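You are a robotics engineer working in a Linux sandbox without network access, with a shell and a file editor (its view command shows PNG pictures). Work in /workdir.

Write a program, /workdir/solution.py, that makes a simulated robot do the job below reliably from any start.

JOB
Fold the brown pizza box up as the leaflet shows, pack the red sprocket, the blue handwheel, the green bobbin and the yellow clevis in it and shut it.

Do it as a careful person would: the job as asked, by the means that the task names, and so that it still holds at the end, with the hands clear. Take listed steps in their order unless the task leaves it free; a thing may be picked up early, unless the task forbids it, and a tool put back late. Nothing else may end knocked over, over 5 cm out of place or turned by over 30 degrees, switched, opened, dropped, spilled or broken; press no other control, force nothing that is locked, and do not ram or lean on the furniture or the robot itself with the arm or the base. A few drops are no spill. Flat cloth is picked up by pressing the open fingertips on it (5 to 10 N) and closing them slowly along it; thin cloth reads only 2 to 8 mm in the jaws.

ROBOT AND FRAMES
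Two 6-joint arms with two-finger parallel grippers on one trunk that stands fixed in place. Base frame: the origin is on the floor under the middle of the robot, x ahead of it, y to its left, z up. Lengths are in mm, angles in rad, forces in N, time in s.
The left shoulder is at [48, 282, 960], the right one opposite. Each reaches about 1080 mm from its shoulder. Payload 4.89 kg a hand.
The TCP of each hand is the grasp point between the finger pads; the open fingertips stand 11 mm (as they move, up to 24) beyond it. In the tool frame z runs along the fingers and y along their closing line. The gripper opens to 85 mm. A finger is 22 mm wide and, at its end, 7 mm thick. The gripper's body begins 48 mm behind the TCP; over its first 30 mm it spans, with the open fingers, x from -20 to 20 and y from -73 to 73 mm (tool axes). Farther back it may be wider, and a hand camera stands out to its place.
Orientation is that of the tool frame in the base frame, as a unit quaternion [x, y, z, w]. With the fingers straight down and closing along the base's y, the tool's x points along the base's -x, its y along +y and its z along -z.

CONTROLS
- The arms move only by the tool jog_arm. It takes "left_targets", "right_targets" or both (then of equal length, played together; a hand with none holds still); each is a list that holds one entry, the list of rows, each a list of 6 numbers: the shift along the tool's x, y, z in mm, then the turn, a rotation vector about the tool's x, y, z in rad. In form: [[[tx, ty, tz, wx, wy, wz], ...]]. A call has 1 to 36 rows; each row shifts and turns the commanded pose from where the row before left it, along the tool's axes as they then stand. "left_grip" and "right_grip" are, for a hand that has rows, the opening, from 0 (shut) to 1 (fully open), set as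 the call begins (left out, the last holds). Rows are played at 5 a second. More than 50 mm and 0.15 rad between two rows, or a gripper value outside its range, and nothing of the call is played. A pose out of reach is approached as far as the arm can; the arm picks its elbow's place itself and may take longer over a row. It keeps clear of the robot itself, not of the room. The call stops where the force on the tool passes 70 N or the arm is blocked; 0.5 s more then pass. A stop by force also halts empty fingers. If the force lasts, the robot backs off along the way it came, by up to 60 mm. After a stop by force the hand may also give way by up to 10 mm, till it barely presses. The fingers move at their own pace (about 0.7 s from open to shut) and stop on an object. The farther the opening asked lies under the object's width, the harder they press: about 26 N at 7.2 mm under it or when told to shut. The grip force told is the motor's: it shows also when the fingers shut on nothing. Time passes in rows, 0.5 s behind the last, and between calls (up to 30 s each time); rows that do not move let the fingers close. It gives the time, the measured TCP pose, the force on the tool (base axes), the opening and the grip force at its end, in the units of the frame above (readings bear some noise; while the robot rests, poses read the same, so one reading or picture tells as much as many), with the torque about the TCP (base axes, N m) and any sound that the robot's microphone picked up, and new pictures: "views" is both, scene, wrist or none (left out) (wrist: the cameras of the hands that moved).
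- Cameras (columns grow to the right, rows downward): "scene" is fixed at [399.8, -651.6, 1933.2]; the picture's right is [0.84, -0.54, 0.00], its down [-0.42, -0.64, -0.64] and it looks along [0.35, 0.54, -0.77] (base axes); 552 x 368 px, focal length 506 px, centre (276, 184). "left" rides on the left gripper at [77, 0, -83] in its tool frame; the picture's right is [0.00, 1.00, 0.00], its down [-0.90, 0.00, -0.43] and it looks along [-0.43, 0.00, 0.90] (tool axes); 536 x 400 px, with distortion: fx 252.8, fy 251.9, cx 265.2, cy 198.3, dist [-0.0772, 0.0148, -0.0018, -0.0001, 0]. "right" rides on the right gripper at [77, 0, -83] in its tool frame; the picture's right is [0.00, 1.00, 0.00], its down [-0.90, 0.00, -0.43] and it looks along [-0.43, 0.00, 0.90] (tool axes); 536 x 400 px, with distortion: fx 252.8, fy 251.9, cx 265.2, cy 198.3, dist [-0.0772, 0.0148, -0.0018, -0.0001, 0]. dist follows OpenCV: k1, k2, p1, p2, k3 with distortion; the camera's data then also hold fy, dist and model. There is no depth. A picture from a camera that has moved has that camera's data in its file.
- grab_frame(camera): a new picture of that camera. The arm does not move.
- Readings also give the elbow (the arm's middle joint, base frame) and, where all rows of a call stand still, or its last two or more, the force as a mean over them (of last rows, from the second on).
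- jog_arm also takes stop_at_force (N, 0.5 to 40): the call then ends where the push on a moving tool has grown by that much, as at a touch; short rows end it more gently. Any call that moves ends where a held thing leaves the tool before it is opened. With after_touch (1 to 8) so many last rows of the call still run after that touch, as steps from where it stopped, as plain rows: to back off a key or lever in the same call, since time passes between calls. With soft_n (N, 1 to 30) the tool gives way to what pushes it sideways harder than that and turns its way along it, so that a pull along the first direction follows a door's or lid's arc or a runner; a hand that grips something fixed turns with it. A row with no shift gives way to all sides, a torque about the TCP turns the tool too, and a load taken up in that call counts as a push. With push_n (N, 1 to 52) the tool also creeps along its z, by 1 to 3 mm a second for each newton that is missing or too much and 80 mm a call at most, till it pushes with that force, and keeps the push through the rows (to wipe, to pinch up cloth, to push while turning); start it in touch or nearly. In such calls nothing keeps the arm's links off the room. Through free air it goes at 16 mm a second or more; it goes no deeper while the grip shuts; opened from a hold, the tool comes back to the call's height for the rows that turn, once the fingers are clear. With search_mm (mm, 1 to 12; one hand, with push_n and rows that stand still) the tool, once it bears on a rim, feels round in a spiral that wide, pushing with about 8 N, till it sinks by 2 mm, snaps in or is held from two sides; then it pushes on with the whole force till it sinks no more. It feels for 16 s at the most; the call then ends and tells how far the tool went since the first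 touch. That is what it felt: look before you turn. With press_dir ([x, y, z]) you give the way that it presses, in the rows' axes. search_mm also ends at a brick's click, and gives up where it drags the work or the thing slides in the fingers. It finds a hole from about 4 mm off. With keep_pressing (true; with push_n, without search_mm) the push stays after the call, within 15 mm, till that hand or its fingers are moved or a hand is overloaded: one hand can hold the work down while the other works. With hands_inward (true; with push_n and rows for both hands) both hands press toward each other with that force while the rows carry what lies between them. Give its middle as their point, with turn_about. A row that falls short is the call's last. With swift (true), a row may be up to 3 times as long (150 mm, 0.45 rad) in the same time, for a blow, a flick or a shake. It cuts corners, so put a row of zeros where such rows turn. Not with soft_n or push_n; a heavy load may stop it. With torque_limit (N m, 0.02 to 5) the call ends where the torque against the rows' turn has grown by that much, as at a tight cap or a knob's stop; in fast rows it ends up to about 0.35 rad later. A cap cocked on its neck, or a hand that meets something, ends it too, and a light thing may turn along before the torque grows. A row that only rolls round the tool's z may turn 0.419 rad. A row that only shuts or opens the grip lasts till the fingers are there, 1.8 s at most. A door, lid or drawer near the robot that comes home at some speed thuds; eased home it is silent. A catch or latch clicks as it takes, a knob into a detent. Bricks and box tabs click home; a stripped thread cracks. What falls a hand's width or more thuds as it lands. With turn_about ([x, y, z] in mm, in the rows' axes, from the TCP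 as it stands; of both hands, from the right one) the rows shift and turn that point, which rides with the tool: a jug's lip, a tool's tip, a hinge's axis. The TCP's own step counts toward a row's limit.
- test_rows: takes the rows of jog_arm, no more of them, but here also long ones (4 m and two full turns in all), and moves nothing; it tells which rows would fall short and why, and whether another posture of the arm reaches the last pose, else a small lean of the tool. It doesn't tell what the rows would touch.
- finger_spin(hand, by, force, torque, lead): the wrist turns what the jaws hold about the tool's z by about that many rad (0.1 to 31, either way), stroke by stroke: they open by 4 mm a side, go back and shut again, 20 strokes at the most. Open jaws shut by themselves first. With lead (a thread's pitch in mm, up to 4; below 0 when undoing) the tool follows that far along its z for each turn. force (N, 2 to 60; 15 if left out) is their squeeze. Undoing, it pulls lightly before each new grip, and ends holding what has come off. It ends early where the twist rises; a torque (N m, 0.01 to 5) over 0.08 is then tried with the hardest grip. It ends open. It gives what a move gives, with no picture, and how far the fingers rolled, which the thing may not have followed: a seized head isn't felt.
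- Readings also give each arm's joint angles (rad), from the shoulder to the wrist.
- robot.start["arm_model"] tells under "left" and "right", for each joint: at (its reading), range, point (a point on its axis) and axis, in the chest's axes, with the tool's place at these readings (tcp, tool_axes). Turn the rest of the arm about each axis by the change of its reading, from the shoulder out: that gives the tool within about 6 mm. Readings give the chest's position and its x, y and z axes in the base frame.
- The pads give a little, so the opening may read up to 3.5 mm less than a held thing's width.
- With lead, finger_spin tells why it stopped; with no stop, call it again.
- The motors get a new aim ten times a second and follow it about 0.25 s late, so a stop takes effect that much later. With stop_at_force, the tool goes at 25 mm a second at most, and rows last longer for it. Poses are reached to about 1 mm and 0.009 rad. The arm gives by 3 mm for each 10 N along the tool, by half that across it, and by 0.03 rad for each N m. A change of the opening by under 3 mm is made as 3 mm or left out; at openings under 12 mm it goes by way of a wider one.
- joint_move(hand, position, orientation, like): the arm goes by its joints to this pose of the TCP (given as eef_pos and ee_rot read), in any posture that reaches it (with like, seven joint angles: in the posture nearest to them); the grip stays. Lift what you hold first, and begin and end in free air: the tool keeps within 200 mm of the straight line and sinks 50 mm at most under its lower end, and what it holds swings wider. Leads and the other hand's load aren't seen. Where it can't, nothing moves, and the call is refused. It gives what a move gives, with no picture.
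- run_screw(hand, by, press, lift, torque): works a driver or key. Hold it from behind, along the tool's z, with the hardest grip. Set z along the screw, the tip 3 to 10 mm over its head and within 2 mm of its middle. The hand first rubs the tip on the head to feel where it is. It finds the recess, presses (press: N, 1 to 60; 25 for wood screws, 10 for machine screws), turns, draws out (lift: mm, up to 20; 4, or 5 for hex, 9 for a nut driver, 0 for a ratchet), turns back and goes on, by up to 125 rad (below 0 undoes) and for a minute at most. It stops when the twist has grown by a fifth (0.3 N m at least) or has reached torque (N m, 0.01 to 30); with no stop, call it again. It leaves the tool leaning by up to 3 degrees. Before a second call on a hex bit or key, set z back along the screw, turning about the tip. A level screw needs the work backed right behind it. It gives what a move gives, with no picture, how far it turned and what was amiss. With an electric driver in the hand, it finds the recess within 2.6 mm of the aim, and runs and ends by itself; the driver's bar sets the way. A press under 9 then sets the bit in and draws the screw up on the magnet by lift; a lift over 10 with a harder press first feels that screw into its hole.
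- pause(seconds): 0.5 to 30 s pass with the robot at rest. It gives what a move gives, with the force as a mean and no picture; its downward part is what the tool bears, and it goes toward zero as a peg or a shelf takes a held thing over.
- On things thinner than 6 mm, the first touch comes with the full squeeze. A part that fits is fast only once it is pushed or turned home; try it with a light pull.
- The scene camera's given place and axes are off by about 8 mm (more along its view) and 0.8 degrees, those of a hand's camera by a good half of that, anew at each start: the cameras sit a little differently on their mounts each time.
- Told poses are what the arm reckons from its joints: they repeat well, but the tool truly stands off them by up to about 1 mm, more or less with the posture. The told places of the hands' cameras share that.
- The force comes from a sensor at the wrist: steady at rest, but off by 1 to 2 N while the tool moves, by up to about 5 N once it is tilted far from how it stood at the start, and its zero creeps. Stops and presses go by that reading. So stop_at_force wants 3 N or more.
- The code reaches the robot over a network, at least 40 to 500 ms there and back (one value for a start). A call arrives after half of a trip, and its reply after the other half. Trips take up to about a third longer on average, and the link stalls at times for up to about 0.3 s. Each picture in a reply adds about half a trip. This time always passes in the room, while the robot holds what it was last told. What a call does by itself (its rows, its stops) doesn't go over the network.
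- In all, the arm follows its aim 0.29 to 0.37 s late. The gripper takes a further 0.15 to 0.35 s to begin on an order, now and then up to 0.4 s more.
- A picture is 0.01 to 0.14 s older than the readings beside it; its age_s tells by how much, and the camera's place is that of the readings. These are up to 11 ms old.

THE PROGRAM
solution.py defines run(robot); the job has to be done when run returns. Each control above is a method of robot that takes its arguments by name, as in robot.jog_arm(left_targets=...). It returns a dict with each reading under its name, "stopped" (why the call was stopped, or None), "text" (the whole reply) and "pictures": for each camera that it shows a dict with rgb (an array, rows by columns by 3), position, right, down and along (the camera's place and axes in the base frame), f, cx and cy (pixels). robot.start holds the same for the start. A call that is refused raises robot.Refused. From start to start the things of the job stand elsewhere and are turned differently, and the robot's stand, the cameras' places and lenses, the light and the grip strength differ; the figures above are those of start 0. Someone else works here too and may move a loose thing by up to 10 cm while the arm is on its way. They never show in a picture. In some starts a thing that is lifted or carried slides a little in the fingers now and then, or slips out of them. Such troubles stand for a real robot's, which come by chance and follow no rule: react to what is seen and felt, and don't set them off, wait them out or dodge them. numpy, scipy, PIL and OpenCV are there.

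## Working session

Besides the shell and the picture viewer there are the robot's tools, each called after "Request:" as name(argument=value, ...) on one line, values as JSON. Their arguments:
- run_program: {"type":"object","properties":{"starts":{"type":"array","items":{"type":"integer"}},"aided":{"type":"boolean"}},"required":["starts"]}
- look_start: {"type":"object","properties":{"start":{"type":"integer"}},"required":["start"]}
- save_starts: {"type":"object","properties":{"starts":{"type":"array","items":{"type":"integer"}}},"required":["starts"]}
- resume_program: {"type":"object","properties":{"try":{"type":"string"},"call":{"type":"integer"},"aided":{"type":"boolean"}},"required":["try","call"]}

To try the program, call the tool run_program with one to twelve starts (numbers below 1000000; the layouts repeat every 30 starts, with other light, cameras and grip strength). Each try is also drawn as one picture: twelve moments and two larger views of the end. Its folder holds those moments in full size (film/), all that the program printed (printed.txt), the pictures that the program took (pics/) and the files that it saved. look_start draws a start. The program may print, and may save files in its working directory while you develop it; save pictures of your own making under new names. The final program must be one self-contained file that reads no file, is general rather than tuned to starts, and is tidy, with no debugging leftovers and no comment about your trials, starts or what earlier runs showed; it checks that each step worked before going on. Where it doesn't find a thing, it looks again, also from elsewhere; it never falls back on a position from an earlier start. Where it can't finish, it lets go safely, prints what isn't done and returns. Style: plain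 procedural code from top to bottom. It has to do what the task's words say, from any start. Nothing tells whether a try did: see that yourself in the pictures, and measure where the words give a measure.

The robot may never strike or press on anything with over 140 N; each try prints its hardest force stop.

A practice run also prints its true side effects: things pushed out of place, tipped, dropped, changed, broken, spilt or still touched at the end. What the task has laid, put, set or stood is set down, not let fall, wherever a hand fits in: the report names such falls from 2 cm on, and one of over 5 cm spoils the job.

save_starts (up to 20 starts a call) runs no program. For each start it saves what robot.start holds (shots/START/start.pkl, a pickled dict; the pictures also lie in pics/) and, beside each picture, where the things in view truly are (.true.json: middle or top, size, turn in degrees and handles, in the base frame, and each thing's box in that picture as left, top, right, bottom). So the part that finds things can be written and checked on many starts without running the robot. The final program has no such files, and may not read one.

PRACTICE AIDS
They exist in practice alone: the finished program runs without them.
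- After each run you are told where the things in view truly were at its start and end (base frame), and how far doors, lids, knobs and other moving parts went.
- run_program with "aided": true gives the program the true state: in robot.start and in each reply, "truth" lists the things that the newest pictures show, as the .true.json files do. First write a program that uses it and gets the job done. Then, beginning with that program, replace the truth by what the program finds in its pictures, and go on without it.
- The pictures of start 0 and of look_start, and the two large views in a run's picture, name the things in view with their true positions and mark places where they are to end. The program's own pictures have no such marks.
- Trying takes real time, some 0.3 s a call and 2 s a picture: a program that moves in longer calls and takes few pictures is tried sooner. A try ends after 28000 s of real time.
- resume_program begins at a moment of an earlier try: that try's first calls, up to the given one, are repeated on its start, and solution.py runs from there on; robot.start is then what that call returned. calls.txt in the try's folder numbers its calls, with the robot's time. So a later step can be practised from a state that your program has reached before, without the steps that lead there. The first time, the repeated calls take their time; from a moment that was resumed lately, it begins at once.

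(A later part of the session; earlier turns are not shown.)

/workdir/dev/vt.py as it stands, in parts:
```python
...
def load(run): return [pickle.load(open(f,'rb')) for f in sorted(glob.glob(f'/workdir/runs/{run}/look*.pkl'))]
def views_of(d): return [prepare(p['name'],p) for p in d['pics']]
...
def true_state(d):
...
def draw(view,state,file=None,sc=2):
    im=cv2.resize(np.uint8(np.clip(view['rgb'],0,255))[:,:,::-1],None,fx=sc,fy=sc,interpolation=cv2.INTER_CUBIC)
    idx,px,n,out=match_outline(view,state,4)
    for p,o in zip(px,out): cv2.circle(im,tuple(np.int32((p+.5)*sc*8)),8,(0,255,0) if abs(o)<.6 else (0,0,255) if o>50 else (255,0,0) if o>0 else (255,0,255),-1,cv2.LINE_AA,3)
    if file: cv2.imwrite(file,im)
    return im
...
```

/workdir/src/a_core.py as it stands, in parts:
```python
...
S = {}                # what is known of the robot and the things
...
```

Request:
run_program(starts=[0,9,11,23], aided=true)

```text
start 0: the program ran to its end; ended at 995 s after 397 calls; force stops 0; side effects: none; picture: runs/038_start0/film.png
truly, at the start (base frame, mm): brown pizza box middle [828.0, 106.0, 741.0], turned 21.0 degrees; red sprocket middle [967.0, -289.0, 750.0], turned 73.0 degrees; brown pizza box inside top [828.0, 107.0, 743.0], turned 21.0 degrees; blue handwheel middle [742.0, -170.0, 751.0], turned 142.0 degrees; green bobbin middle [941.0, -170.0, 752.0], turned -124.0 degrees; yellow clevis middle [814.0, -189.0, 750.0], turned 65.0 degrees; brown pizza box left back ear middle [677.0, 177.0, 741.0], turned to 0.0 degrees (shut 90.0, open 0.0); brown pizza box left lid wing middle [643.0, 292.0, 741.0], turned to 0.0 degrees (shut 90.0, open 0.0); brown pizza box back wall middle [785.0, 219.0, 741.0], turned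 to -0.0 degrees (shut 90.0, open 0.0); brown pizza box lid middle [743.0, 327.0, 741.0], turned to 0.0 degrees (shut 90.0, open 0.0); brown pizza box left side middle [720.0, 64.0, 741.0], turned to 0.0 degrees (shut 90.0, open 0.0); brown pizza box lid flap middle [703.0, 431.0, 741.0], turned to 0.0 degrees (shut 90.0, open 0.0); brown pizza box right lid wing middle [841.0, 368.0, 741.0], turned to 0.0 degrees (shut 90.0, open 0.0); brown pizza box right back ear middle [893.0, 260.0, 741.0], turned to 0.0 degrees (shut 90.0, open 0.0); brown pizza box right side middle [937.0, 147.0, 741.0], turned to 0.0 degrees (shut 90.0, open 0.0); brown pizza box left front ear middle [764.0, -50.0, 741.0], turned to -0.0 degrees (shut 90.0, open 0.0)
truly, at the end (base frame, mm): brown pizza box lid middle [756.0, 171.0, 790.0], turned to 90.9 degrees (shut 90.0, open 0.0); brown pizza box left lid wing middle [758.0, 83.0, 771.0], turned to 87.7 degrees (shut 90.0, open 0.0); brown pizza box right lid wing middle [760.0, 259.0, 771.0], turned to 87.7 degrees (shut 90.0, open 0.0); brown pizza box left side middle [760.0, 79.0, 766.0], turned to 89.3 degrees (shut 90.0, open 0.0); brown pizza box right side middle [763.0, 263.0, 766.0], turned to 89.3 degrees (shut 90.0, open 0.0); brown pizza box back wall middle [665.0, 172.0, 766.0], turned to 89.1 degrees (shut 90.0, open 0.0); brown pizza box wall top middle [855.0, 170.0, 790.0], turned to 91.1 degrees (shut 90.0, open 0.0); brown pizza box lid flap middle [848.0, 170.0, 770.0], turned to 89.1 degrees (shut 90.0, open 0.0); brown pizza box inner wall middle [851.0, 170.0, 766.0], turned to 88.0 degrees (shut 90.0, open 0.0); brown pizza box front wall middle [858.0, 170.0, 766.0], turned to 89.4 degrees (shut 90.0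, open 0.0)
truly, parts that move: brown pizza box left back ear turns from 90 (shut) to 0 (open) degrees: 0 at the start, -10.8 to 141.8 on the way, 89.5 at the end; brown pizza box left lid wing turns from 90 (shut) to 0 (open) degrees: 0 at the start, -0.2 to 117.6 on the way, 87.7 at the end; brown pizza box back wall turns from 90 (shut) to 0 (open) degrees: -0 at the start, -3.5 to 90.5 on the way, 89.1 at the end; brown pizza box lid turns from 90 (shut) to 0 (open) degrees: 0 at the start, -10.2 to 90.9 on the way, 90.9 at the end; brown pizza box left side turns from 90 (shut) to 0 (open) degrees: 0 at the start, 0 to 139.7 on the way, 89.3 at the end; brown pizza box lid flap turns from 90 (shut) to 0 (open) degrees: 0 at the start, -1 to 118 on the way, 89.1 at the end; brown pizza box right lid wing turns from 90 (shut) to 0 (open) degrees: 0 at the start, -0.1 to 117.8 on the way, 87.7 at the end; brown pizza box right back ear turns from 90 (shut) to 0 (open) degrees: 0 at the start, -7.2 to 142.5 on the way, 89.5 at the end
5/83
13  382s folding the left front ear q0.97 [749.3 170.5  89.6] e[-1  1  0] lid -9/-0 lfe 88/85 rs 79/73
14  416s folding the right front ea q0.98 [749.5 170.6  89.6] e[-1  1  0] lid -10/-0 rfe 84/85
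15  430s squaring the sides q0.99 [749.5 171.1  89.7] e[-1  1  0] lid -9/-0 ls 86/82 rs 87/83
16  477s raising the front wall q0.96 [747.6 169.9  89.2] e[-1  1  0] front 50/50 lid -9/-0
17  512s bending the inner wall q0.98 [748.5 170.1  89.1] e[0 1 0] inner 43/43 lid -9/-0
18  561s locking the front wall q0.98 [747.7 169.9  89.6] e[0 1 0] front 92/89 top 49/92 inner 65/88 lid -9/-0 ls 93/90 rs 93/90
19  600s raising the back wall q0.98 [749.8 169.9  89.5] e[1 1 0] top 50/91 inner 65/88 back 32/34 lid 1/-1
20  648s folding the left wing q0.98 [749.9 170.   89.6] e[0 1 0] top 51/91 inner 65/88 lw 70/68
21  692s folding the right wing q0.98 [751.7 170.4  89.6] e[1 0 0] top 51/91 inner 65/88 rw 70/68
22  733s folding the flap q0.98 [752.8 170.8  89.6] e[1 1 1] top 52/91 inner 65/88 flap 69/68
    parts r 0.83 [ 2 -1]
    parts r 0.82 [ 2 -2]
25  771s packing the red sprocket q0.98 [752.9 170.6  89.6] e[1 1 1] top 53/91 inner 65/88
    parts r 0.82 [0 3] g 0.81 [-2  4]
    parts b 0.77 [ 0 -1]
27  805s packing the blue handwheel q0.98 [752.9 170.7  89.6] e[1 1 1] top 53/91 inner 65/88
    parts r 0.82 [-1  3] b 0.74 [ 1 -1] g 0.79 [-2  5]
    parts g 0.90 [0 0]
29  838s packing the green bobbin q0.98 [752.9 170.6  89.6] e[1 1 1] top 54/91 inner 65/88
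    parts r 0.83 [-1  3] b 0.75 [ 1 -1] g 0.91 [0 2]
    parts y 0.78 [-2 -2]
    parts y 0.78 [-2 -3]
Trouble while packing the yellow clevis: stopped in row 11 (right hand): the held thing left the tool; the commanded pose is now the measured one
32  865s packing the yellow clevis q0.98 [752.9 170.6  89.6] e[1 1 1] top 54/91 inner 65/88
    parts r 0.83 [-1  3] b 0.73 [0 3] g 0.90 [0 2] y 0.61 [0 0]
    parts y 0.80 [-2 -3]
    parts y 0.79 [-1 -3]
35  900s packing the yellow clevis q0.98 [752.8 170.5  89.6] e[1 0 1] top 55/91 inner 65/88
    parts r 0.83 [-1  3] b 0.75 [ 1 -1] g 0.91 [ 1 -2] y 0.88 [0 2]
36  945s lowering the lid q0.97 [756.8 172.3  88.8] e[0 1 0] top 55/91 inner 65/88 back 91/90 lid 68/67 lbe 95/90 lw 87/87 rw 88/87
37  973s tucking the flap in q0.99 [762.4 172.2  89.1] e[0 1 0] top 55/91 inner 65/88 lid 82/80 flap 126/95 lbe 95/90
38  994s pressing the lid home q0.97 [762.7 171.8  89.1] e[1 1 0] top 55/91 inner 65/88 lid 95/91 flap 109/95 lbe 95/90 rs 95/89
The box is folded, packed and shut.

start 9: the program ran to its end; ended at 1122 s after 430 calls; force stops 0; side effects: none; picture: runs/038_start9/film.png
truly, at the start (base frame, mm): brown pizza box middle [832.0, 260.0, 741.0], turned 178.0 degrees; red sprocket middle [697.0, -174.0, 750.0], turned -147.0 degrees; brown pizza box inside top [832.0, 258.0, 743.0], turned 178.0 degrees; blue handwheel middle [869.0, -219.0, 751.0], turned 102.0 degrees; green bobbin middle [966.0, -133.0, 752.0], turned 170.0 degrees; yellow clevis middle [633.0, -141.0, 750.0], turned 84.0 degrees; brown pizza box right side middle [716.0, 264.0, 741.0], turned to 0.0 degrees (shut 90.0, open 0.0); brown pizza box right back ear middle [712.0, 143.0, 741.0], turned to 0.0 degrees (shut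 90.0, open 0.0); brown pizza box right front ear middle [721.0, 386.0, 741.0], turned to -0.0 degrees (shut 90.0, open 0.0); brown pizza box back wall middle [828.0, 139.0, 741.0], turned to -0.0 degrees (shut 90.0, open 0.0); brown pizza box front wall middle [836.0, 381.0, 741.0], turned to -0.0 degrees (shut 90.0, open 0.0); brown pizza box wall top middle [837.0, 409.0, 741.0], turned to -0.0 degrees (shut 90.0, open 0.0); brown pizza box right lid wing middle [718.0, 23.0, 741.0], turned to 0.0 degrees (shut 90.0, open 0.0); brown pizza box inner wall middle [838.0, 436.0, 741.0], turned to 0.0 degrees (shut 90.0, open 0.0); brown pizza box left side middle [948.0, 256.0, 741.0], turned to 0.0 degrees (shut 90.0, open 0.0); brown pizza box lid middle [824.0, 23.0, 741.0], turned to 0.0 degrees (shut 90.0, open 0.0)
truly, at the end (base frame, mm): brown pizza box lid middle [746.0, 168.0, 790.0], turned to 90.8 degrees (shut 90.0, open 0.0); brown pizza box right lid wing middle [747.0, 256.0, 771.0], turned to 87.7 degrees (shut 90.0, open 0.0); brown pizza box left lid wing middle [752.0, 81.0, 771.0], turned to 87.7 degrees (shut 90.0, open 0.0); brown pizza box right side middle [749.0, 260.0, 766.0], turned to 89.3 degrees (shut 90.0, open 0.0); brown pizza box left side middle [754.0, 77.0, 766.0], turned to 89.3 degrees (shut 90.0, open 0.0); brown pizza box back wall middle [655.0, 166.0, 766.0], turned to 89.3 degrees (shut 90.0, open 0.0); brown pizza box wall top middle [845.0, 171.0, 790.0], turned to 91.4 degrees (shut 90.0, open 0.0); brown pizza box lid flap middle [838.0, 171.0, 770.0], turned to 89.2 degrees (shut 90.0, open 0.0); brown pizza box inner wall middle [841.0, 171.0, 766.0], turned to 87.8 degrees (shut 90.0, open 0.0); brown pizza box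 front wall middle [849.0, 171.0, 766.0], turned to 89.4 degrees (shut 90.0, open 0.0)
truly, parts that move: brown pizza box right side turns from 90 (shut) to 0 (open) degrees: 0 at the start, 0 to 139.3 on the way, 89.3 at the end; brown pizza box right back ear turns from 90 (shut) to 0 (open) degrees: 0 at the start, -9.9 to 141.9 on the way, 89.5 at the end; brown pizza box right front ear turns from 90 (shut) to 0 (open) degrees: -0 at the start, -10 to 142.6 on the way, 89.6 at the end; brown pizza box back wall turns from 90 (shut) to 0 (open) degrees: -0 at the start, -3.5 to 90.5 on the way, 89.3 at the end; brown pizza box front wall turns from 90 (shut) to 0 (open) degrees: -0 at the start, -0 to 90.7 on the way, 89.4 at the end; brown pizza box wall top turns from 90 (shut) to 0 (open) degrees: -0 at the start, -0 to 94.2 on the way, 91.4 at the end; brown pizza box right lid wing turns from 90 (shut) to 0 (open) degrees: 0 at the start, 0 to 117.8 on the way, 87.7 at the end; brown pizza box inner wall turns from 90 (shut) to 0 (open) degrees: 0 at the start, -0.4 to 125.4 on the way, 87.8 at the end
left side q0.98 [702.3 169.6  92.2] e[-1 -1  0] ls 79/82
13  301s lifting the right side q0.98 [702.9 169.9  92.2] e[ 0 -1  0]
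14  335s lifting the right side q0.98 [703.8 172.9  92.1] e[ 0 -1  0] rs 24/20
15  368s folding the right side q0.98 [704.2 175.2  92.1] e[-1 -1  0] rs 77/80
16  403s folding the left back ear q0.93 [704.  175.3  92.1] e[ 0 -1  0] lfe 5/-1 lbe 84/83
17  439s folding the right back ear q0.95 [704.3 174.9  92. ] e[-1 -1  0] lfe 5/-1 rbe 83/83
18  481s folding the left front ear q0.98 [704.6 175.5  92. ] e[0 0 0] lfe 82/83
19  517s folding the right front ea q0.98 [704.9 175.3  91.9] e[ 0 -1  0] rfe 82/84
20  531s squaring the sides q0.99 [704.5 175.2  91.7] e[ 0 -1  0] ls 80/82 rs 78/81
21  578s raising the front wall q0.91 [704.7 173.4  90.9] e[ 1 -1  0] front 54/50
22  615s bending the inner wall q0.96 [704.4 173.1  90.8] e[ 0 -1  0] inner 42/44
23  693s locking the front wall q0.98 [702.6 172.3  91.9] e[ 0 -1  0] front 87/89 top 92/93 inner 87/86 ls 87/90 lfe 90/90 rs 87/90 rfe 90/90
24  736s raising the back wall q0.97 [701.5 172.8  91.6] e[-2 -1  0] back 38/35 lid -4/-1 lbe 89/85
25  757s sliding the box q0.96 [739.4 169.4  91.5] e[-3 -1 -1] front 84/89 lbe 90/84
26  803s folding the left wing q0.98 [740.1 169.1  91.5] e[-3 -1 -1] lbe 91/85 lw 69/69
27  850s folding the right wing q0.96 [741.4 169.6  91.4] e[-3  0 -1] lbe 91/84 rbe 90/84 rw 69/68
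28  891s folding the flap q0.97 [741.3 169.6  91.5] e[-3  0  0] lid -6/-1 flap 69/68 lbe 91/84 rbe 89/84
    parts r 0.89 [1 0]
30  926s packing the red sprocket q0.97 [741.4 169.5  91.5] e[-3  0  0] lbe 91/84 rbe 89/84
    parts r 0.85 [0 0] b 0.67 [ 1 -7] g 0.82 [ 4 -8]
    parts b 0.72 [-1  2]
32  961s packing the blue handwheel q0.96 [741.5 169.3  91.5] e[-2 -1  0] lbe 90/84 rbe 89/84
    parts r 0.85 [ 0 -1] b 0.83 [2 2] g 0.83 [ 4 -9]
    parts g 0.91 [-2  2]
34  995s packing the green bobbin q0.97 [741.7 167.7  91.5] e[-2  0 -1] lbe 91/84
    parts r 0.86 [ 0 -1] b 0.82 [1 3] g 0.95 [3 3]
    parts y 0.86 [ 1 -1]
36 1027s packing the yellow clevis q0.96 [741.5 167.5  91.5] e[-3  0 -1] lbe 90/84 rbe 89/84
    parts r 0.85 [ 0 -1] b 0.82 [1 3] g 0.95 [3 3] y 0.92 [2 2]
37 1072s lowering the lid q0.97 [747.5 168.   91.2] e[ 1 -1  0] back 90/90 lid 63/64 lw 86/87 rw 86/87
38 1100s tucking the flap in q0.95 [752.1 167.7  91.6] e[ 0 -1  1] lid 80/81 flap 111/95
39 1121s pressing the lid home q0.95 [752.3 167.7  91.6] e[ 0 -1  1] lid 90/91 flap 92/95
The box is folded, packed and shut.

start 11: the program ran to its end; ended at 1052 s after 403 calls; force stops 0; side effects: none; picture: runs/038_start11/film.png
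truly, at the start (base frame, mm): brown pizza box middle [843.0, 250.0, 741.0], turned -12.0 degrees; red sprocket middle [599.0, -63.0, 750.0], turned 133.0 degrees; brown pizza box inside top [843.0, 251.0, 743.0], turned -12.0 degrees; blue handwheel middle [741.0, -89.0, 751.0], turned 9.0 degrees; green bobbin middle [603.0, 72.0, 752.0], turned -54.0 degrees; yellow clevis middle [869.0, -197.0, 750.0], turned -135.0 degrees; brown pizza box left side middle [730.0, 274.0, 741.0], turned to 0.0 degrees (shut 90.0, open 0.0); brown pizza box left front ear middle [703.0, 155.0, 741.0], turned to -0.0 degrees (shut 90.0, open 0.0); brown pizza box left back ear middle [756.0, 392.0, 741.0], turned to 0.0 degrees (shut 90.0, open 0.0); brown pizza box front wall middle [817.0, 131.0, 741.0], turned to -0.0 degrees (shut 90.0, open 0.0); brown pizza box wall top middle [811.0, 104.0, 741.0], turned to -0.0 degrees (shut 90.0, open 0.0); brown pizza box inner wall middle [805.0, 77.0, 741.0], turned to 0.0 degrees (shut 90.0, open 0.0); brown pizza box back wall middle [869.0, 368.0, 741.0], turned to -0.0 degrees (shut 90.0, open 0.0); brown pizza box left lid wing middle [791.0, 507.0, 741.0], turned to 0.0 degrees (shut 90.0, open 0.0)
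truly, at the end (base frame, mm): brown pizza box lid middle [746.0, 226.0, 790.0], turned to 90.7 degrees (shut 90.0, open 0.0); brown pizza box right lid wing middle [740.0, 313.0, 771.0], turned to 87.7 degrees (shut 90.0, open 0.0); brown pizza box left lid wing middle [758.0, 139.0, 771.0], turned to 87.7 degrees (shut 90.0, open 0.0); brown pizza box right side middle [742.0, 318.0, 766.0], turned to 89.3 degrees (shut 90.0, open 0.0); brown pizza box left side middle [761.0, 135.0, 766.0], turned to 89.3 degrees (shut 90.0, open 0.0); brown pizza box back wall middle [655.0, 217.0, 766.0], turned to 89.3 degrees (shut 90.0, open 0.0); brown pizza box wall top middle [845.0, 236.0, 790.0], turned to 91.4 degrees (shut 90.0, open 0.0); brown pizza box lid flap middle [837.0, 235.0, 770.0], turned to 89.3 degrees (shut 90.0, open 0.0); brown pizza box inner wall middle [841.0, 235.0, 766.0], turned to 87.8 degrees (shut 90.0, open 0.0); brown pizza box front wall middle [848.0, 236.0, 766.0], turned to 89.4 degrees (shut 90.0, open 0.0)
truly, parts that move: brown pizza box left side turns from 90 (shut) to 0 (open) degrees: 0 at the start, 0 to 137.3 on the way, 89.3 at the end; brown pizza box left front ear turns from 90 (shut) to 0 (open) degrees: -0 at the start, -5.8 to 144.6 on the way, 89.6 at the end; brown pizza box left back ear turns from 90 (shut) to 0 (open) degrees: 0 at the start, -5.8 to 142.3 on the way, 89.5 at the end; brown pizza box front wall turns from 90 (shut) to 0 (open) degrees: -0 at the start, -0 to 90.6 on the way, 89.4 at the end; brown pizza box wall top turns from 90 (shut) to 0 (open) degrees: -0 at the start, -0 to 92.8 on the way, 91.4 at the end; brown pizza box inner wall turns from 90 (shut) to 0 (open) degrees: 0 at the start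, -0.5 to 124.1 on the way, 87.8 at the end; brown pizza box back wall turns from 90 (shut) to 0 (open) degrees: -0 at the start, -3.5 to 90.5 on the way, 89.3 at the end; brown pizza box left lid wing turns from 90 (shut) to 0 (open) degrees: 0 at the start, -0.2 to 117.3 on the way, 87.7 at the end
83s folding the right back ear q1.00 [704.9 277.4  93.1] e[ 0 -2  0] rs 74/72 rbe 84/84
15  423s folding the left front ear q0.99 [705.2 277.6  93. ] e[ 0 -1  0] lfe 84/84
16  460s folding the right front ea q0.99 [705.5 277.7  92.9] e[ 1 -1  0] rfe 84/84
17  474s squaring the sides q0.99 [705.7 277.1  92.8] e[ 1 -1  0] ls 82/83 rs 80/81
18  522s raising the front wall q0.93 [704.2 276.1  92.3] e[ 0 -1  0] front 53/50
19  559s bending the inner wall q0.98 [704.4 275.6  92.1] e[ 0 -1  0] inner 43/44
20  617s locking the front wall q0.98 [703.4 274.6  92.8] e[0 0 0] front 89/89 top 40/92 inner 48/88 ls 90/90 lfe 83/90 rs 88/90 rfe 84/90
21  657s raising the back wall q0.98 [702.2 274.5  92.7] e[-2 -1  0] top 42/92 inner 49/88 back 36/34 lid -2/-1 lfe 83/90 rfe 83/90
22  678s sliding the box q0.99 [743.1 226.9  91. ] e[-1  0  0] top 41/92 inner 50/88 lfe 83/90 rfe 83/90
23  725s folding the left wing q0.99 [743.2 225.9  91. ] e[-2 -1  0] top 41/92 inner 50/88 lfe 83/90 lw 70/69 rfe 83/90
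24  770s folding the right wing q0.99 [744.6 226.4  91.1] e[-1 -1  0] top 41/92 inner 50/88 lfe 83/90 rfe 83/90 rw 69/68
25  811s folding the flap q0.98 [745.4 227.1  91.1] e[-2 -1  0] top 41/91 inner 50/88 flap 69/68 lfe 83/90 rfe 83/90
    parts r 0.87 [1 0]
27  846s packing the red sprocket q0.98 [745.3 226.8  91.1] e[-2 -1  0] top 41/91 inner 50/88 lfe 83/90 rfe 83/90
    parts r 0.85 [ 0 -1] g 0.90 [-1 -1]
    parts b 0.89 [-1  1]
29  881s packing the blue handwheel q0.99 [745.1 226.8  91.1] e[-2 -1  0] top 41/91 inner 50/88 lfe 83/90 rfe 83/90
    parts r 0.87 [-1  0] b 0.81 [ 0 -3] g 0.89 [-1  0]
    parts g 0.91 [-1  0]
31  914s packing the green bobbin q0.98 [743.4 223.4  94.3] e[-1 -1  0] top 40/91 inner 49/88 back 16/14 lfe 84/90 rfe 84/90 rw 62/61
    parts r 0.84 [-1  0] b 0.81 [1 3] g 0.95 [ 1 -5]
    parts y 0.89 [0 1]
    parts y 0.86 [0 0]
34  953s packing the yellow clevis q0.99 [743.4 223.4  94.3] e[-1 -1  0] top 41/91 inner 49/88 lfe 84/90 rfe 84/90
    parts r 0.85 [-1  0] b 0.83 [ 0 -4] g 0.94 [2 2] y 0.89 [3 2]
35 1002s lowering the lid q0.97 [748.2 225.7  95.6] e[-1 -1  1] top 41/91 inner 49/88 back 93/90 lid 65/68 flap 57/56 lfe 84/90 lw 87/87 rfe 84/90 rbe 100/90 rw 86/87
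36 1029s tucking the flap in q0.97 [751.8 225.5  95.9] e[1 0 0] top 41/91 inner 49/88 lid 81/80 flap 96/96 lfe 84/90 rfe 84/90 rbe 100/90
37 1051s pressing the lid home q0.97 [753.1 225.7  95.9] e[2 0 0] top 42/91 inner 50/88 lid 90/91 rbe 100/90
The box is folded, packed and shut.

start 23: the program ran to its end; ended at 999 s after 380 calls; force stops 0; side effects: none; picture: runs/038_start23/film.png
truly, at the start (base frame, mm): brown pizza box middle [829.0, 167.0, 741.0], turned -1.0 degrees; red sprocket middle [845.0, -310.0, 750.0], turned -99.0 degrees; brown pizza box inside top [829.0, 169.0, 743.0], turned -1.0 degrees; blue handwheel middle [809.0, -193.0, 751.0], turned 2.0 degrees; green bobbin middle [914.0, -186.0, 752.0], turned 176.0 degrees; yellow clevis middle [1059.0, -183.0, 750.0], turned 32.0 degrees; brown pizza box left back ear middle [715.0, 290.0, 741.0], turned to 0.0 degrees (shut 90.0, open 0.0); brown pizza box left side middle [713.0, 169.0, 741.0], turned to 0.0 degrees (shut 90.0, open 0.0); brown pizza box back wall middle [831.0, 289.0, 741.0], turned to -0.0 degrees (shut 90.0, open 0.0); brown pizza box left lid wing middle [726.0, 409.0, 741.0], turned to 0.0 degrees (shut 90.0, open 0.0); brown pizza box left front ear middle [712.0, 47.0, 741.0], turned to -0.0 degrees (shut 90.0, open 0.0); brown pizza box lid middle [833.0, 405.0, 741.0], turned to 0.0 degrees (shut 90.0, open 0.0); brown pizza box front wall middle [828.0, 46.0, 741.0], turned to -0.0 degrees (shut 90.0, open 0.0); brown pizza box right back ear middle [947.0, 287.0, 741.0], turned to 0.0 degrees (shut 90.0, open 0.0); brown pizza box wall top middle [827.0, 18.0, 741.0], turned to -0.0 degrees (shut 90.0, open 0.0); brown pizza box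 right side middle [945.0, 166.0, 741.0], turned to 0.0 degrees (shut 90.0, open 0.0)
truly, at the end (base frame, mm): brown pizza box lid middle [802.0, 170.0, 790.0], turned to 90.7 degrees (shut 90.0, open 0.0); brown pizza box right lid wing middle [805.0, 257.0, 771.0], turned to 87.7 degrees (shut 90.0, open 0.0); brown pizza box left lid wing middle [807.0, 82.0, 771.0], turned to 87.7 degrees (shut 90.0, open 0.0); brown pizza box right side middle [807.0, 262.0, 766.0], turned to 89.3 degrees (shut 90.0, open 0.0); brown pizza box left side middle [809.0, 78.0, 766.0], turned to 89.3 degrees (shut 90.0, open 0.0); brown pizza box back wall middle [711.0, 169.0, 766.0], turned to 89.3 degrees (shut 90.0, open 0.0); brown pizza box wall top middle [901.0, 171.0, 790.0], turned to 91.3 degrees (shut 90.0, open 0.0); brown pizza box lid flap middle [894.0, 171.0, 770.0], turned to 89.3 degrees (shut 90.0, open 0.0); brown pizza box inner wall middle [898.0, 171.0, 766.0], turned to 87.9 degrees (shut 90.0, open 0.0); brown pizza box front wall middle [905.0, 171.0, 766.0], turned to 89.4 degrees (shut 90.0, open 0.0)
truly, parts that move: brown pizza box left back ear turns from 90 (shut) to 0 (open) degrees: 0 at the start, -6.2 to 142.1 on the way, 89.5 at the end; brown pizza box left side turns from 90 (shut) to 0 (open) degrees: 0 at the start, 0 to 137.5 on the way, 89.3 at the end; brown pizza box back wall turns from 90 (shut) to 0 (open) degrees: -0 at the start, -3.5 to 90.5 on the way, 89.3 at the end; brown pizza box left lid wing turns from 90 (shut) to 0 (open) degrees: 0 at the start, -2.8 to 117.2 on the way, 87.7 at the end; brown pizza box left front ear turns from 90 (shut) to 0 (open) degrees: -0 at the start, -6.2 to 147.2 on the way, 89.6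 at the end; brown pizza box lid turns from 90 (shut) to 0 (open) degrees: 0 at the start, -11.2 to 90.7 on the way, 90.7 at the end; brown pizza box front wall turns from 90 (shut) to 0 (open) degrees: -0 at the start, -0 to 91.2 on the way, 89.4 at the end; brown pizza box right back ear turns from 90 (shut) to 0 (open) degrees: 0 at the start, -11.2 to 141.5 on the way, 89.5 at the end
0] lid -14/0 lfe 84/84
13  409s folding the right front ea q0.99 [800.  169.4  89.7] e[-1 -1  0] lid -14/0 rfe 88/86
14  423s squaring the sides q0.99 [799.6 169.1  89.7] e[-1 -1  0] lid -14/0 ls 81/83
15  471s raising the front wall q0.91 [799.2 168.   89.1] e[ 0 -1  0] front 53/51 lid -13/0
16  508s bending the inner wall q0.98 [798.7 168.2  89.1] e[-1 -1  0] inner 42/43 lid -14/0
17  559s locking the front wall q0.99 [798.1 167.7  89.6] e[-1 -1  0] front 88/89 top 46/92 inner 64/87 lid -14/0 ls 87/90 lfe 86/90 rs 87/90
18  599s raising the back wall q0.96 [796.3 167.6  89.5] e[-3  0  0] top 46/92 inner 64/87 back 37/34 lid -4/-1
19  646s folding the left wing q0.97 [796.5 166.9  89.7] e[-3 -1  0] top 45/92 inner 64/87 lbe 91/84 lw 68/69 rbe 90/84
20  691s folding the right wing q0.98 [797.7 167.3  89.5] e[-3 -1 -1] top 45/92 inner 64/87 lbe 92/84 rbe 90/84 rw 69/68
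21  732s folding the flap q0.97 [797.8 167.7  89.6] e[-4  0  0] top 44/91 inner 64/87 lid -6/-1 flap 67/66 lbe 92/84 rbe 91/84
    parts r 0.90 [-1  0]
Trouble while packing the red sprocket: the hand has no proper hold on the red sprocket
23  760s packing the red sprocket q0.98 [798.2 167.3  89.5] e[-4 -1  0] top 43/91 inner 64/87 lbe 92/84 rbe 90/84
    parts g 0.71 [ 2 -8] y 0.65 [ 2 -6]
    parts r 0.81 [0 1]
    parts r 0.90 [0 1]
26  800s packing the red sprocket q0.98 [798.1 168.2  89.6] e[-4 -1  0] top 43/91 inner 64/87 lbe 92/84 rbe 90/84
    parts r 0.84 [-1  0] g 0.72 [ 1 -6] y 0.65 [ 1 -5]
    parts b 0.90 [-2  1]
28  835s packing the blue handwheel q0.99 [798.2 168.3  89.6] e[-4 -1  0] top 42/91 inner 64/88 lbe 92/84 rbe 90/84
    parts r 0.87 [-1  0] b 0.82 [1 3] g 0.72 [ 1 -6] y 0.66 [ 1 -5]
    parts g 0.91 [-2  2]
30  869s packing the green bobbin q0.98 [798.2 168.   89.6] e[-4 -1  0] top 40/91 inner 63/88 lbe 92/84 rbe 90/84
    parts r 0.86 [0 0] b 0.81 [1 2] g 0.94 [2 2] y 0.63 [ 2 -6]
    parts y 0.92 [-2  0]
32  904s packing the yellow clevis q0.99 [798.7 168.5  89.7] e[-3 -1  0] top 38/91 inner 63/88 lbe 92/84 rbe 90/84
    parts r 0.86 [-1 -1] b 0.81 [1 3] g 0.95 [ 2 -6] y 0.94 [0 2]
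33  948s lowering the lid q0.98 [804.7 169.5  90. ] e[0 0 0] top 38/91 inner 63/88 back 91/90 lid 66/67 flap 59/59 lw 86/87 rw 86/87
34  976s tucking the flap in q0.99 [807.9 168.7  90.7] e[ 0 -1  0] top 38/91 inner 63/88 lid 80/81 flap 126/96
35  998s pressing the lid home q0.99 [808.2 169.1  90.6] e[ 0 -1  0] top 35/91 inner 63/88 lid 90/91 flap 92/96
The box is folded, packed and shut.
```

```bash
cd /workdir; for s in 0 9 11 23; do echo == $s; head -14 runs/038_start$s/printed.txt | cut -c1-150; done
```

```text
== 0
    parts b 0.76 [3 2] g 0.83 [4 9] y 0.71 [2 1]
    parts r 0.57 [ 1 14] b 0.79 [6 7] g 0.85 [4 7] y 0.75 [6 5]
 0    9s  q0.99 [833.1 108.   21.2] e[5 2 0] ls -5/0 rs -10/0
    parts r 0.57 [ 1 14] b 0.79 [6 7] g 0.84 [4 7] y 0.75 [6 5]
 1   30s  q0.84 [830.9 101.7  21.1] e[ 3 -4  0] rs -5/0 rw -5/0
    parts g 0.69 [4 0]
 2   69s  q0.97 [828.  106.6  21. ] e[0 1 0]
    parts g 0.75 [0 4]
 3   90s sliding the box q0.97 [760.8 158.5  18. ] e[1 0 0]
 4   94s sliding the box q0.98 [760.1 158.7  18.1] e[0 1 0]
 5  112s sliding the box q0.98 [752.  167.5  17.7] e[0 1 0]
 6  148s turning the blank q0.97 [746.1 169.   89.7] e[-1  1  0] back -4/-2 lid -8/-0
 7  181s lifting the left side q0.96 [746.6 167.6  89.9] e[-1  1  0] lid -9/-0 ls 23/22
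 8  212s folding the left side q0.98 [746.9 167.6  89.9] e[-1  1  0] lid -9/-0 ls 86/81
== 9
    parts r 0.80 [-5 -1] b 0.83 [-1  0] g 0.88 [1 3] y 0.90 [-5 -1]
 0    4s  q0.74 [829.6 261.8 178.2] e[-2  2  0] front 6/-0 ls 7/0
    parts r 0.80 [-5 -1] b 0.83 [-1  0] g 0.88 [1 3] y 0.90 [-5 -1]
 1   26s  q0.64 [832.8 254.1 178.9] e[ 1 -6  1] ls 5/0 lbe -5/0 rs 5/0
    parts g 0.80 [ 10 -14]
 2   67s  q0.98 [832.1 259.  178. ] e[ 0 -1  0] lbe -1/0
    parts g 0.78 [ 2 -9]
 3   89s sliding the box q0.99 [722.6 278.1 181.3] e[ 1 -1  0]
 4   95s sliding the box q0.98 [722.2 278.  181.3] e[ 0 -1  0]
 5  114s sliding the box q0.98 [704.4 279.7 181.9] e[-1 -1  0]
 6  155s turning the blank q0.98 [702.5 278.5  90.1] e[ 0 -1  0] lid -11/-0
 7  159s turning the blank q0.97 [702.1 278.1  90.1] e[ 0 -1  0] lid -12/-0
 8  181s sliding the box q0.98 [702.1 177.4  92.1] e[-1 -1  0]
 9  185s sliding the box q0.98 [701.9 177.6  92.2] e[-1  0  0]
== 11
    parts r 0.75 [-6 -2] b 0.80 [-2 -8] g 0.90 [-2 -7] y 0.70 [-1 -9]
 0    4s  q0.78 [839.8 244.1 -13.5] e[-3 -6 -2] lfe 5/5 rs 9/0
    parts r 0.75 [-6 -1] b 0.80 [-2 -8] g 0.91 [-2 -7] y 0.70 [ -1 -10]
 1   27s  q0.68 [838.6 248.4 -13.4] e[-4 -2 -1] lid 5/0 ls -5/0 lw -6/-6 rs 10/0 rw -5/0
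    parts g 0.62 [-6  5]
 2   67s  q0.98 [843.4 248.1 -12.4] e[ 0 -2  0] back 1/-0 lid -0/0 ls -0/0 lw -2/0 rs 3/0
    parts 
 3   89s sliding the box q0.97 [721.7 309.7 -17.1] e[ 1 -1  0]
 4   94s sliding the box q0.98 [721.5 310.2 -17.2] e[ 0 -1  0]
 5  112s sliding the box q0.98 [704.8 318.8 -17.9] e[ 1 -1  0]
 6  159s turning the blank q0.97 [690.3 314.3  90.4] e[ 0 -2  0] lid -8/-0
 7  163s turning the blank q0.98 [689.6 314.9  90.4] e[ 0 -1  0] lid -9/-0
 8  183s sliding the box q0.97 [701.1 276.1  93. ] e[ 0 -1  0]
 9  217s lifting the left side q0.97 [702.3 274.6  93.3] e[0 0 0] ls 23/22
== 23
    parts r 0.65 [-4 -1] b 0.82 [-2  0] g 0.87 [2 0] y 0.66 [  6 -14]
 0    5s  q0.96 [825.5 165.6  -0.7] e[-4 -1  0] ls 7/7 rfe 6/-0
    parts r 0.66 [-4 -1] b 0.82 [-1  0] g 0.87 [2 0] y 0.66 [  6 -15]
 1   29s  q0.92 [826.  169.3  -0.8] e[-3  2  0] ls 11/0 lbe -6/0 lw 7/7 rs 5/0 rbe -4/0
    parts 
 2   67s  q0.97 [827.7 166.9  -0.8] e[-1  0  0] ls 5/0
    parts 
 3   86s sliding the box q0.98 [804.7 169.1  -1.8] e[-1 -1  0]
 4  129s turning the blank q0.96 [795.  168.1  89.5] e[-1 -1  0] lid -11/0
 5  134s turning the blank q0.98 [795.1 167.9  89.6] e[-1 -1  0] lid -12/0
 6  166s lifting the left side q0.97 [796.  166.1  89.6] e[-1 -1  0] lid -13/0 ls 22/20
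 7  199s folding the left side q0.98 [796.4 165.5  89.6] e[-2 -1  0] lid -13/0 ls 80/82
 8  233s lifting the right side q0.99 [797.6 167.7  89.5] e[-1 -1  0] lid -13/0 rs 24/22
 9  264s folding the right side q0.99 [798.5 168.7  89.6] e[-2  0  0] lid -13/0 rs 79/81
```

```bash
cd /workdir; cat > /tmp/t9.py <<'P'
exec(open('/workdir/dev/vt.py').read())
ims=[]
for run,i in (('038_start23',17),('038_start23',21)):
    d=load(run)[i]; S['mount']=d['mount']; print(np.round(list(d['mount'].values()),2).tolist()); V=views_of(d)[-2:]; st={**S['mount'],**true_state(d)}
    ims.append(np.hstack([draw(v,st)[20:560,100:1000] for v in V]))
cv2.imwrite('/tmp/a.png',np.vstack(ims))
P
python3 /tmp/t9.py
```

```text
[1.08, 1.61, 4.67, -0.11, -0.11, -0.2, -0.27, -0.15, 6.93, 0.07, -0.05, -0.09]
[1.08, 1.61, 4.67, -0.11, -0.11, -0.2, -0.27, -0.15, 6.93, 0.07, -0.05, -0.09]
```

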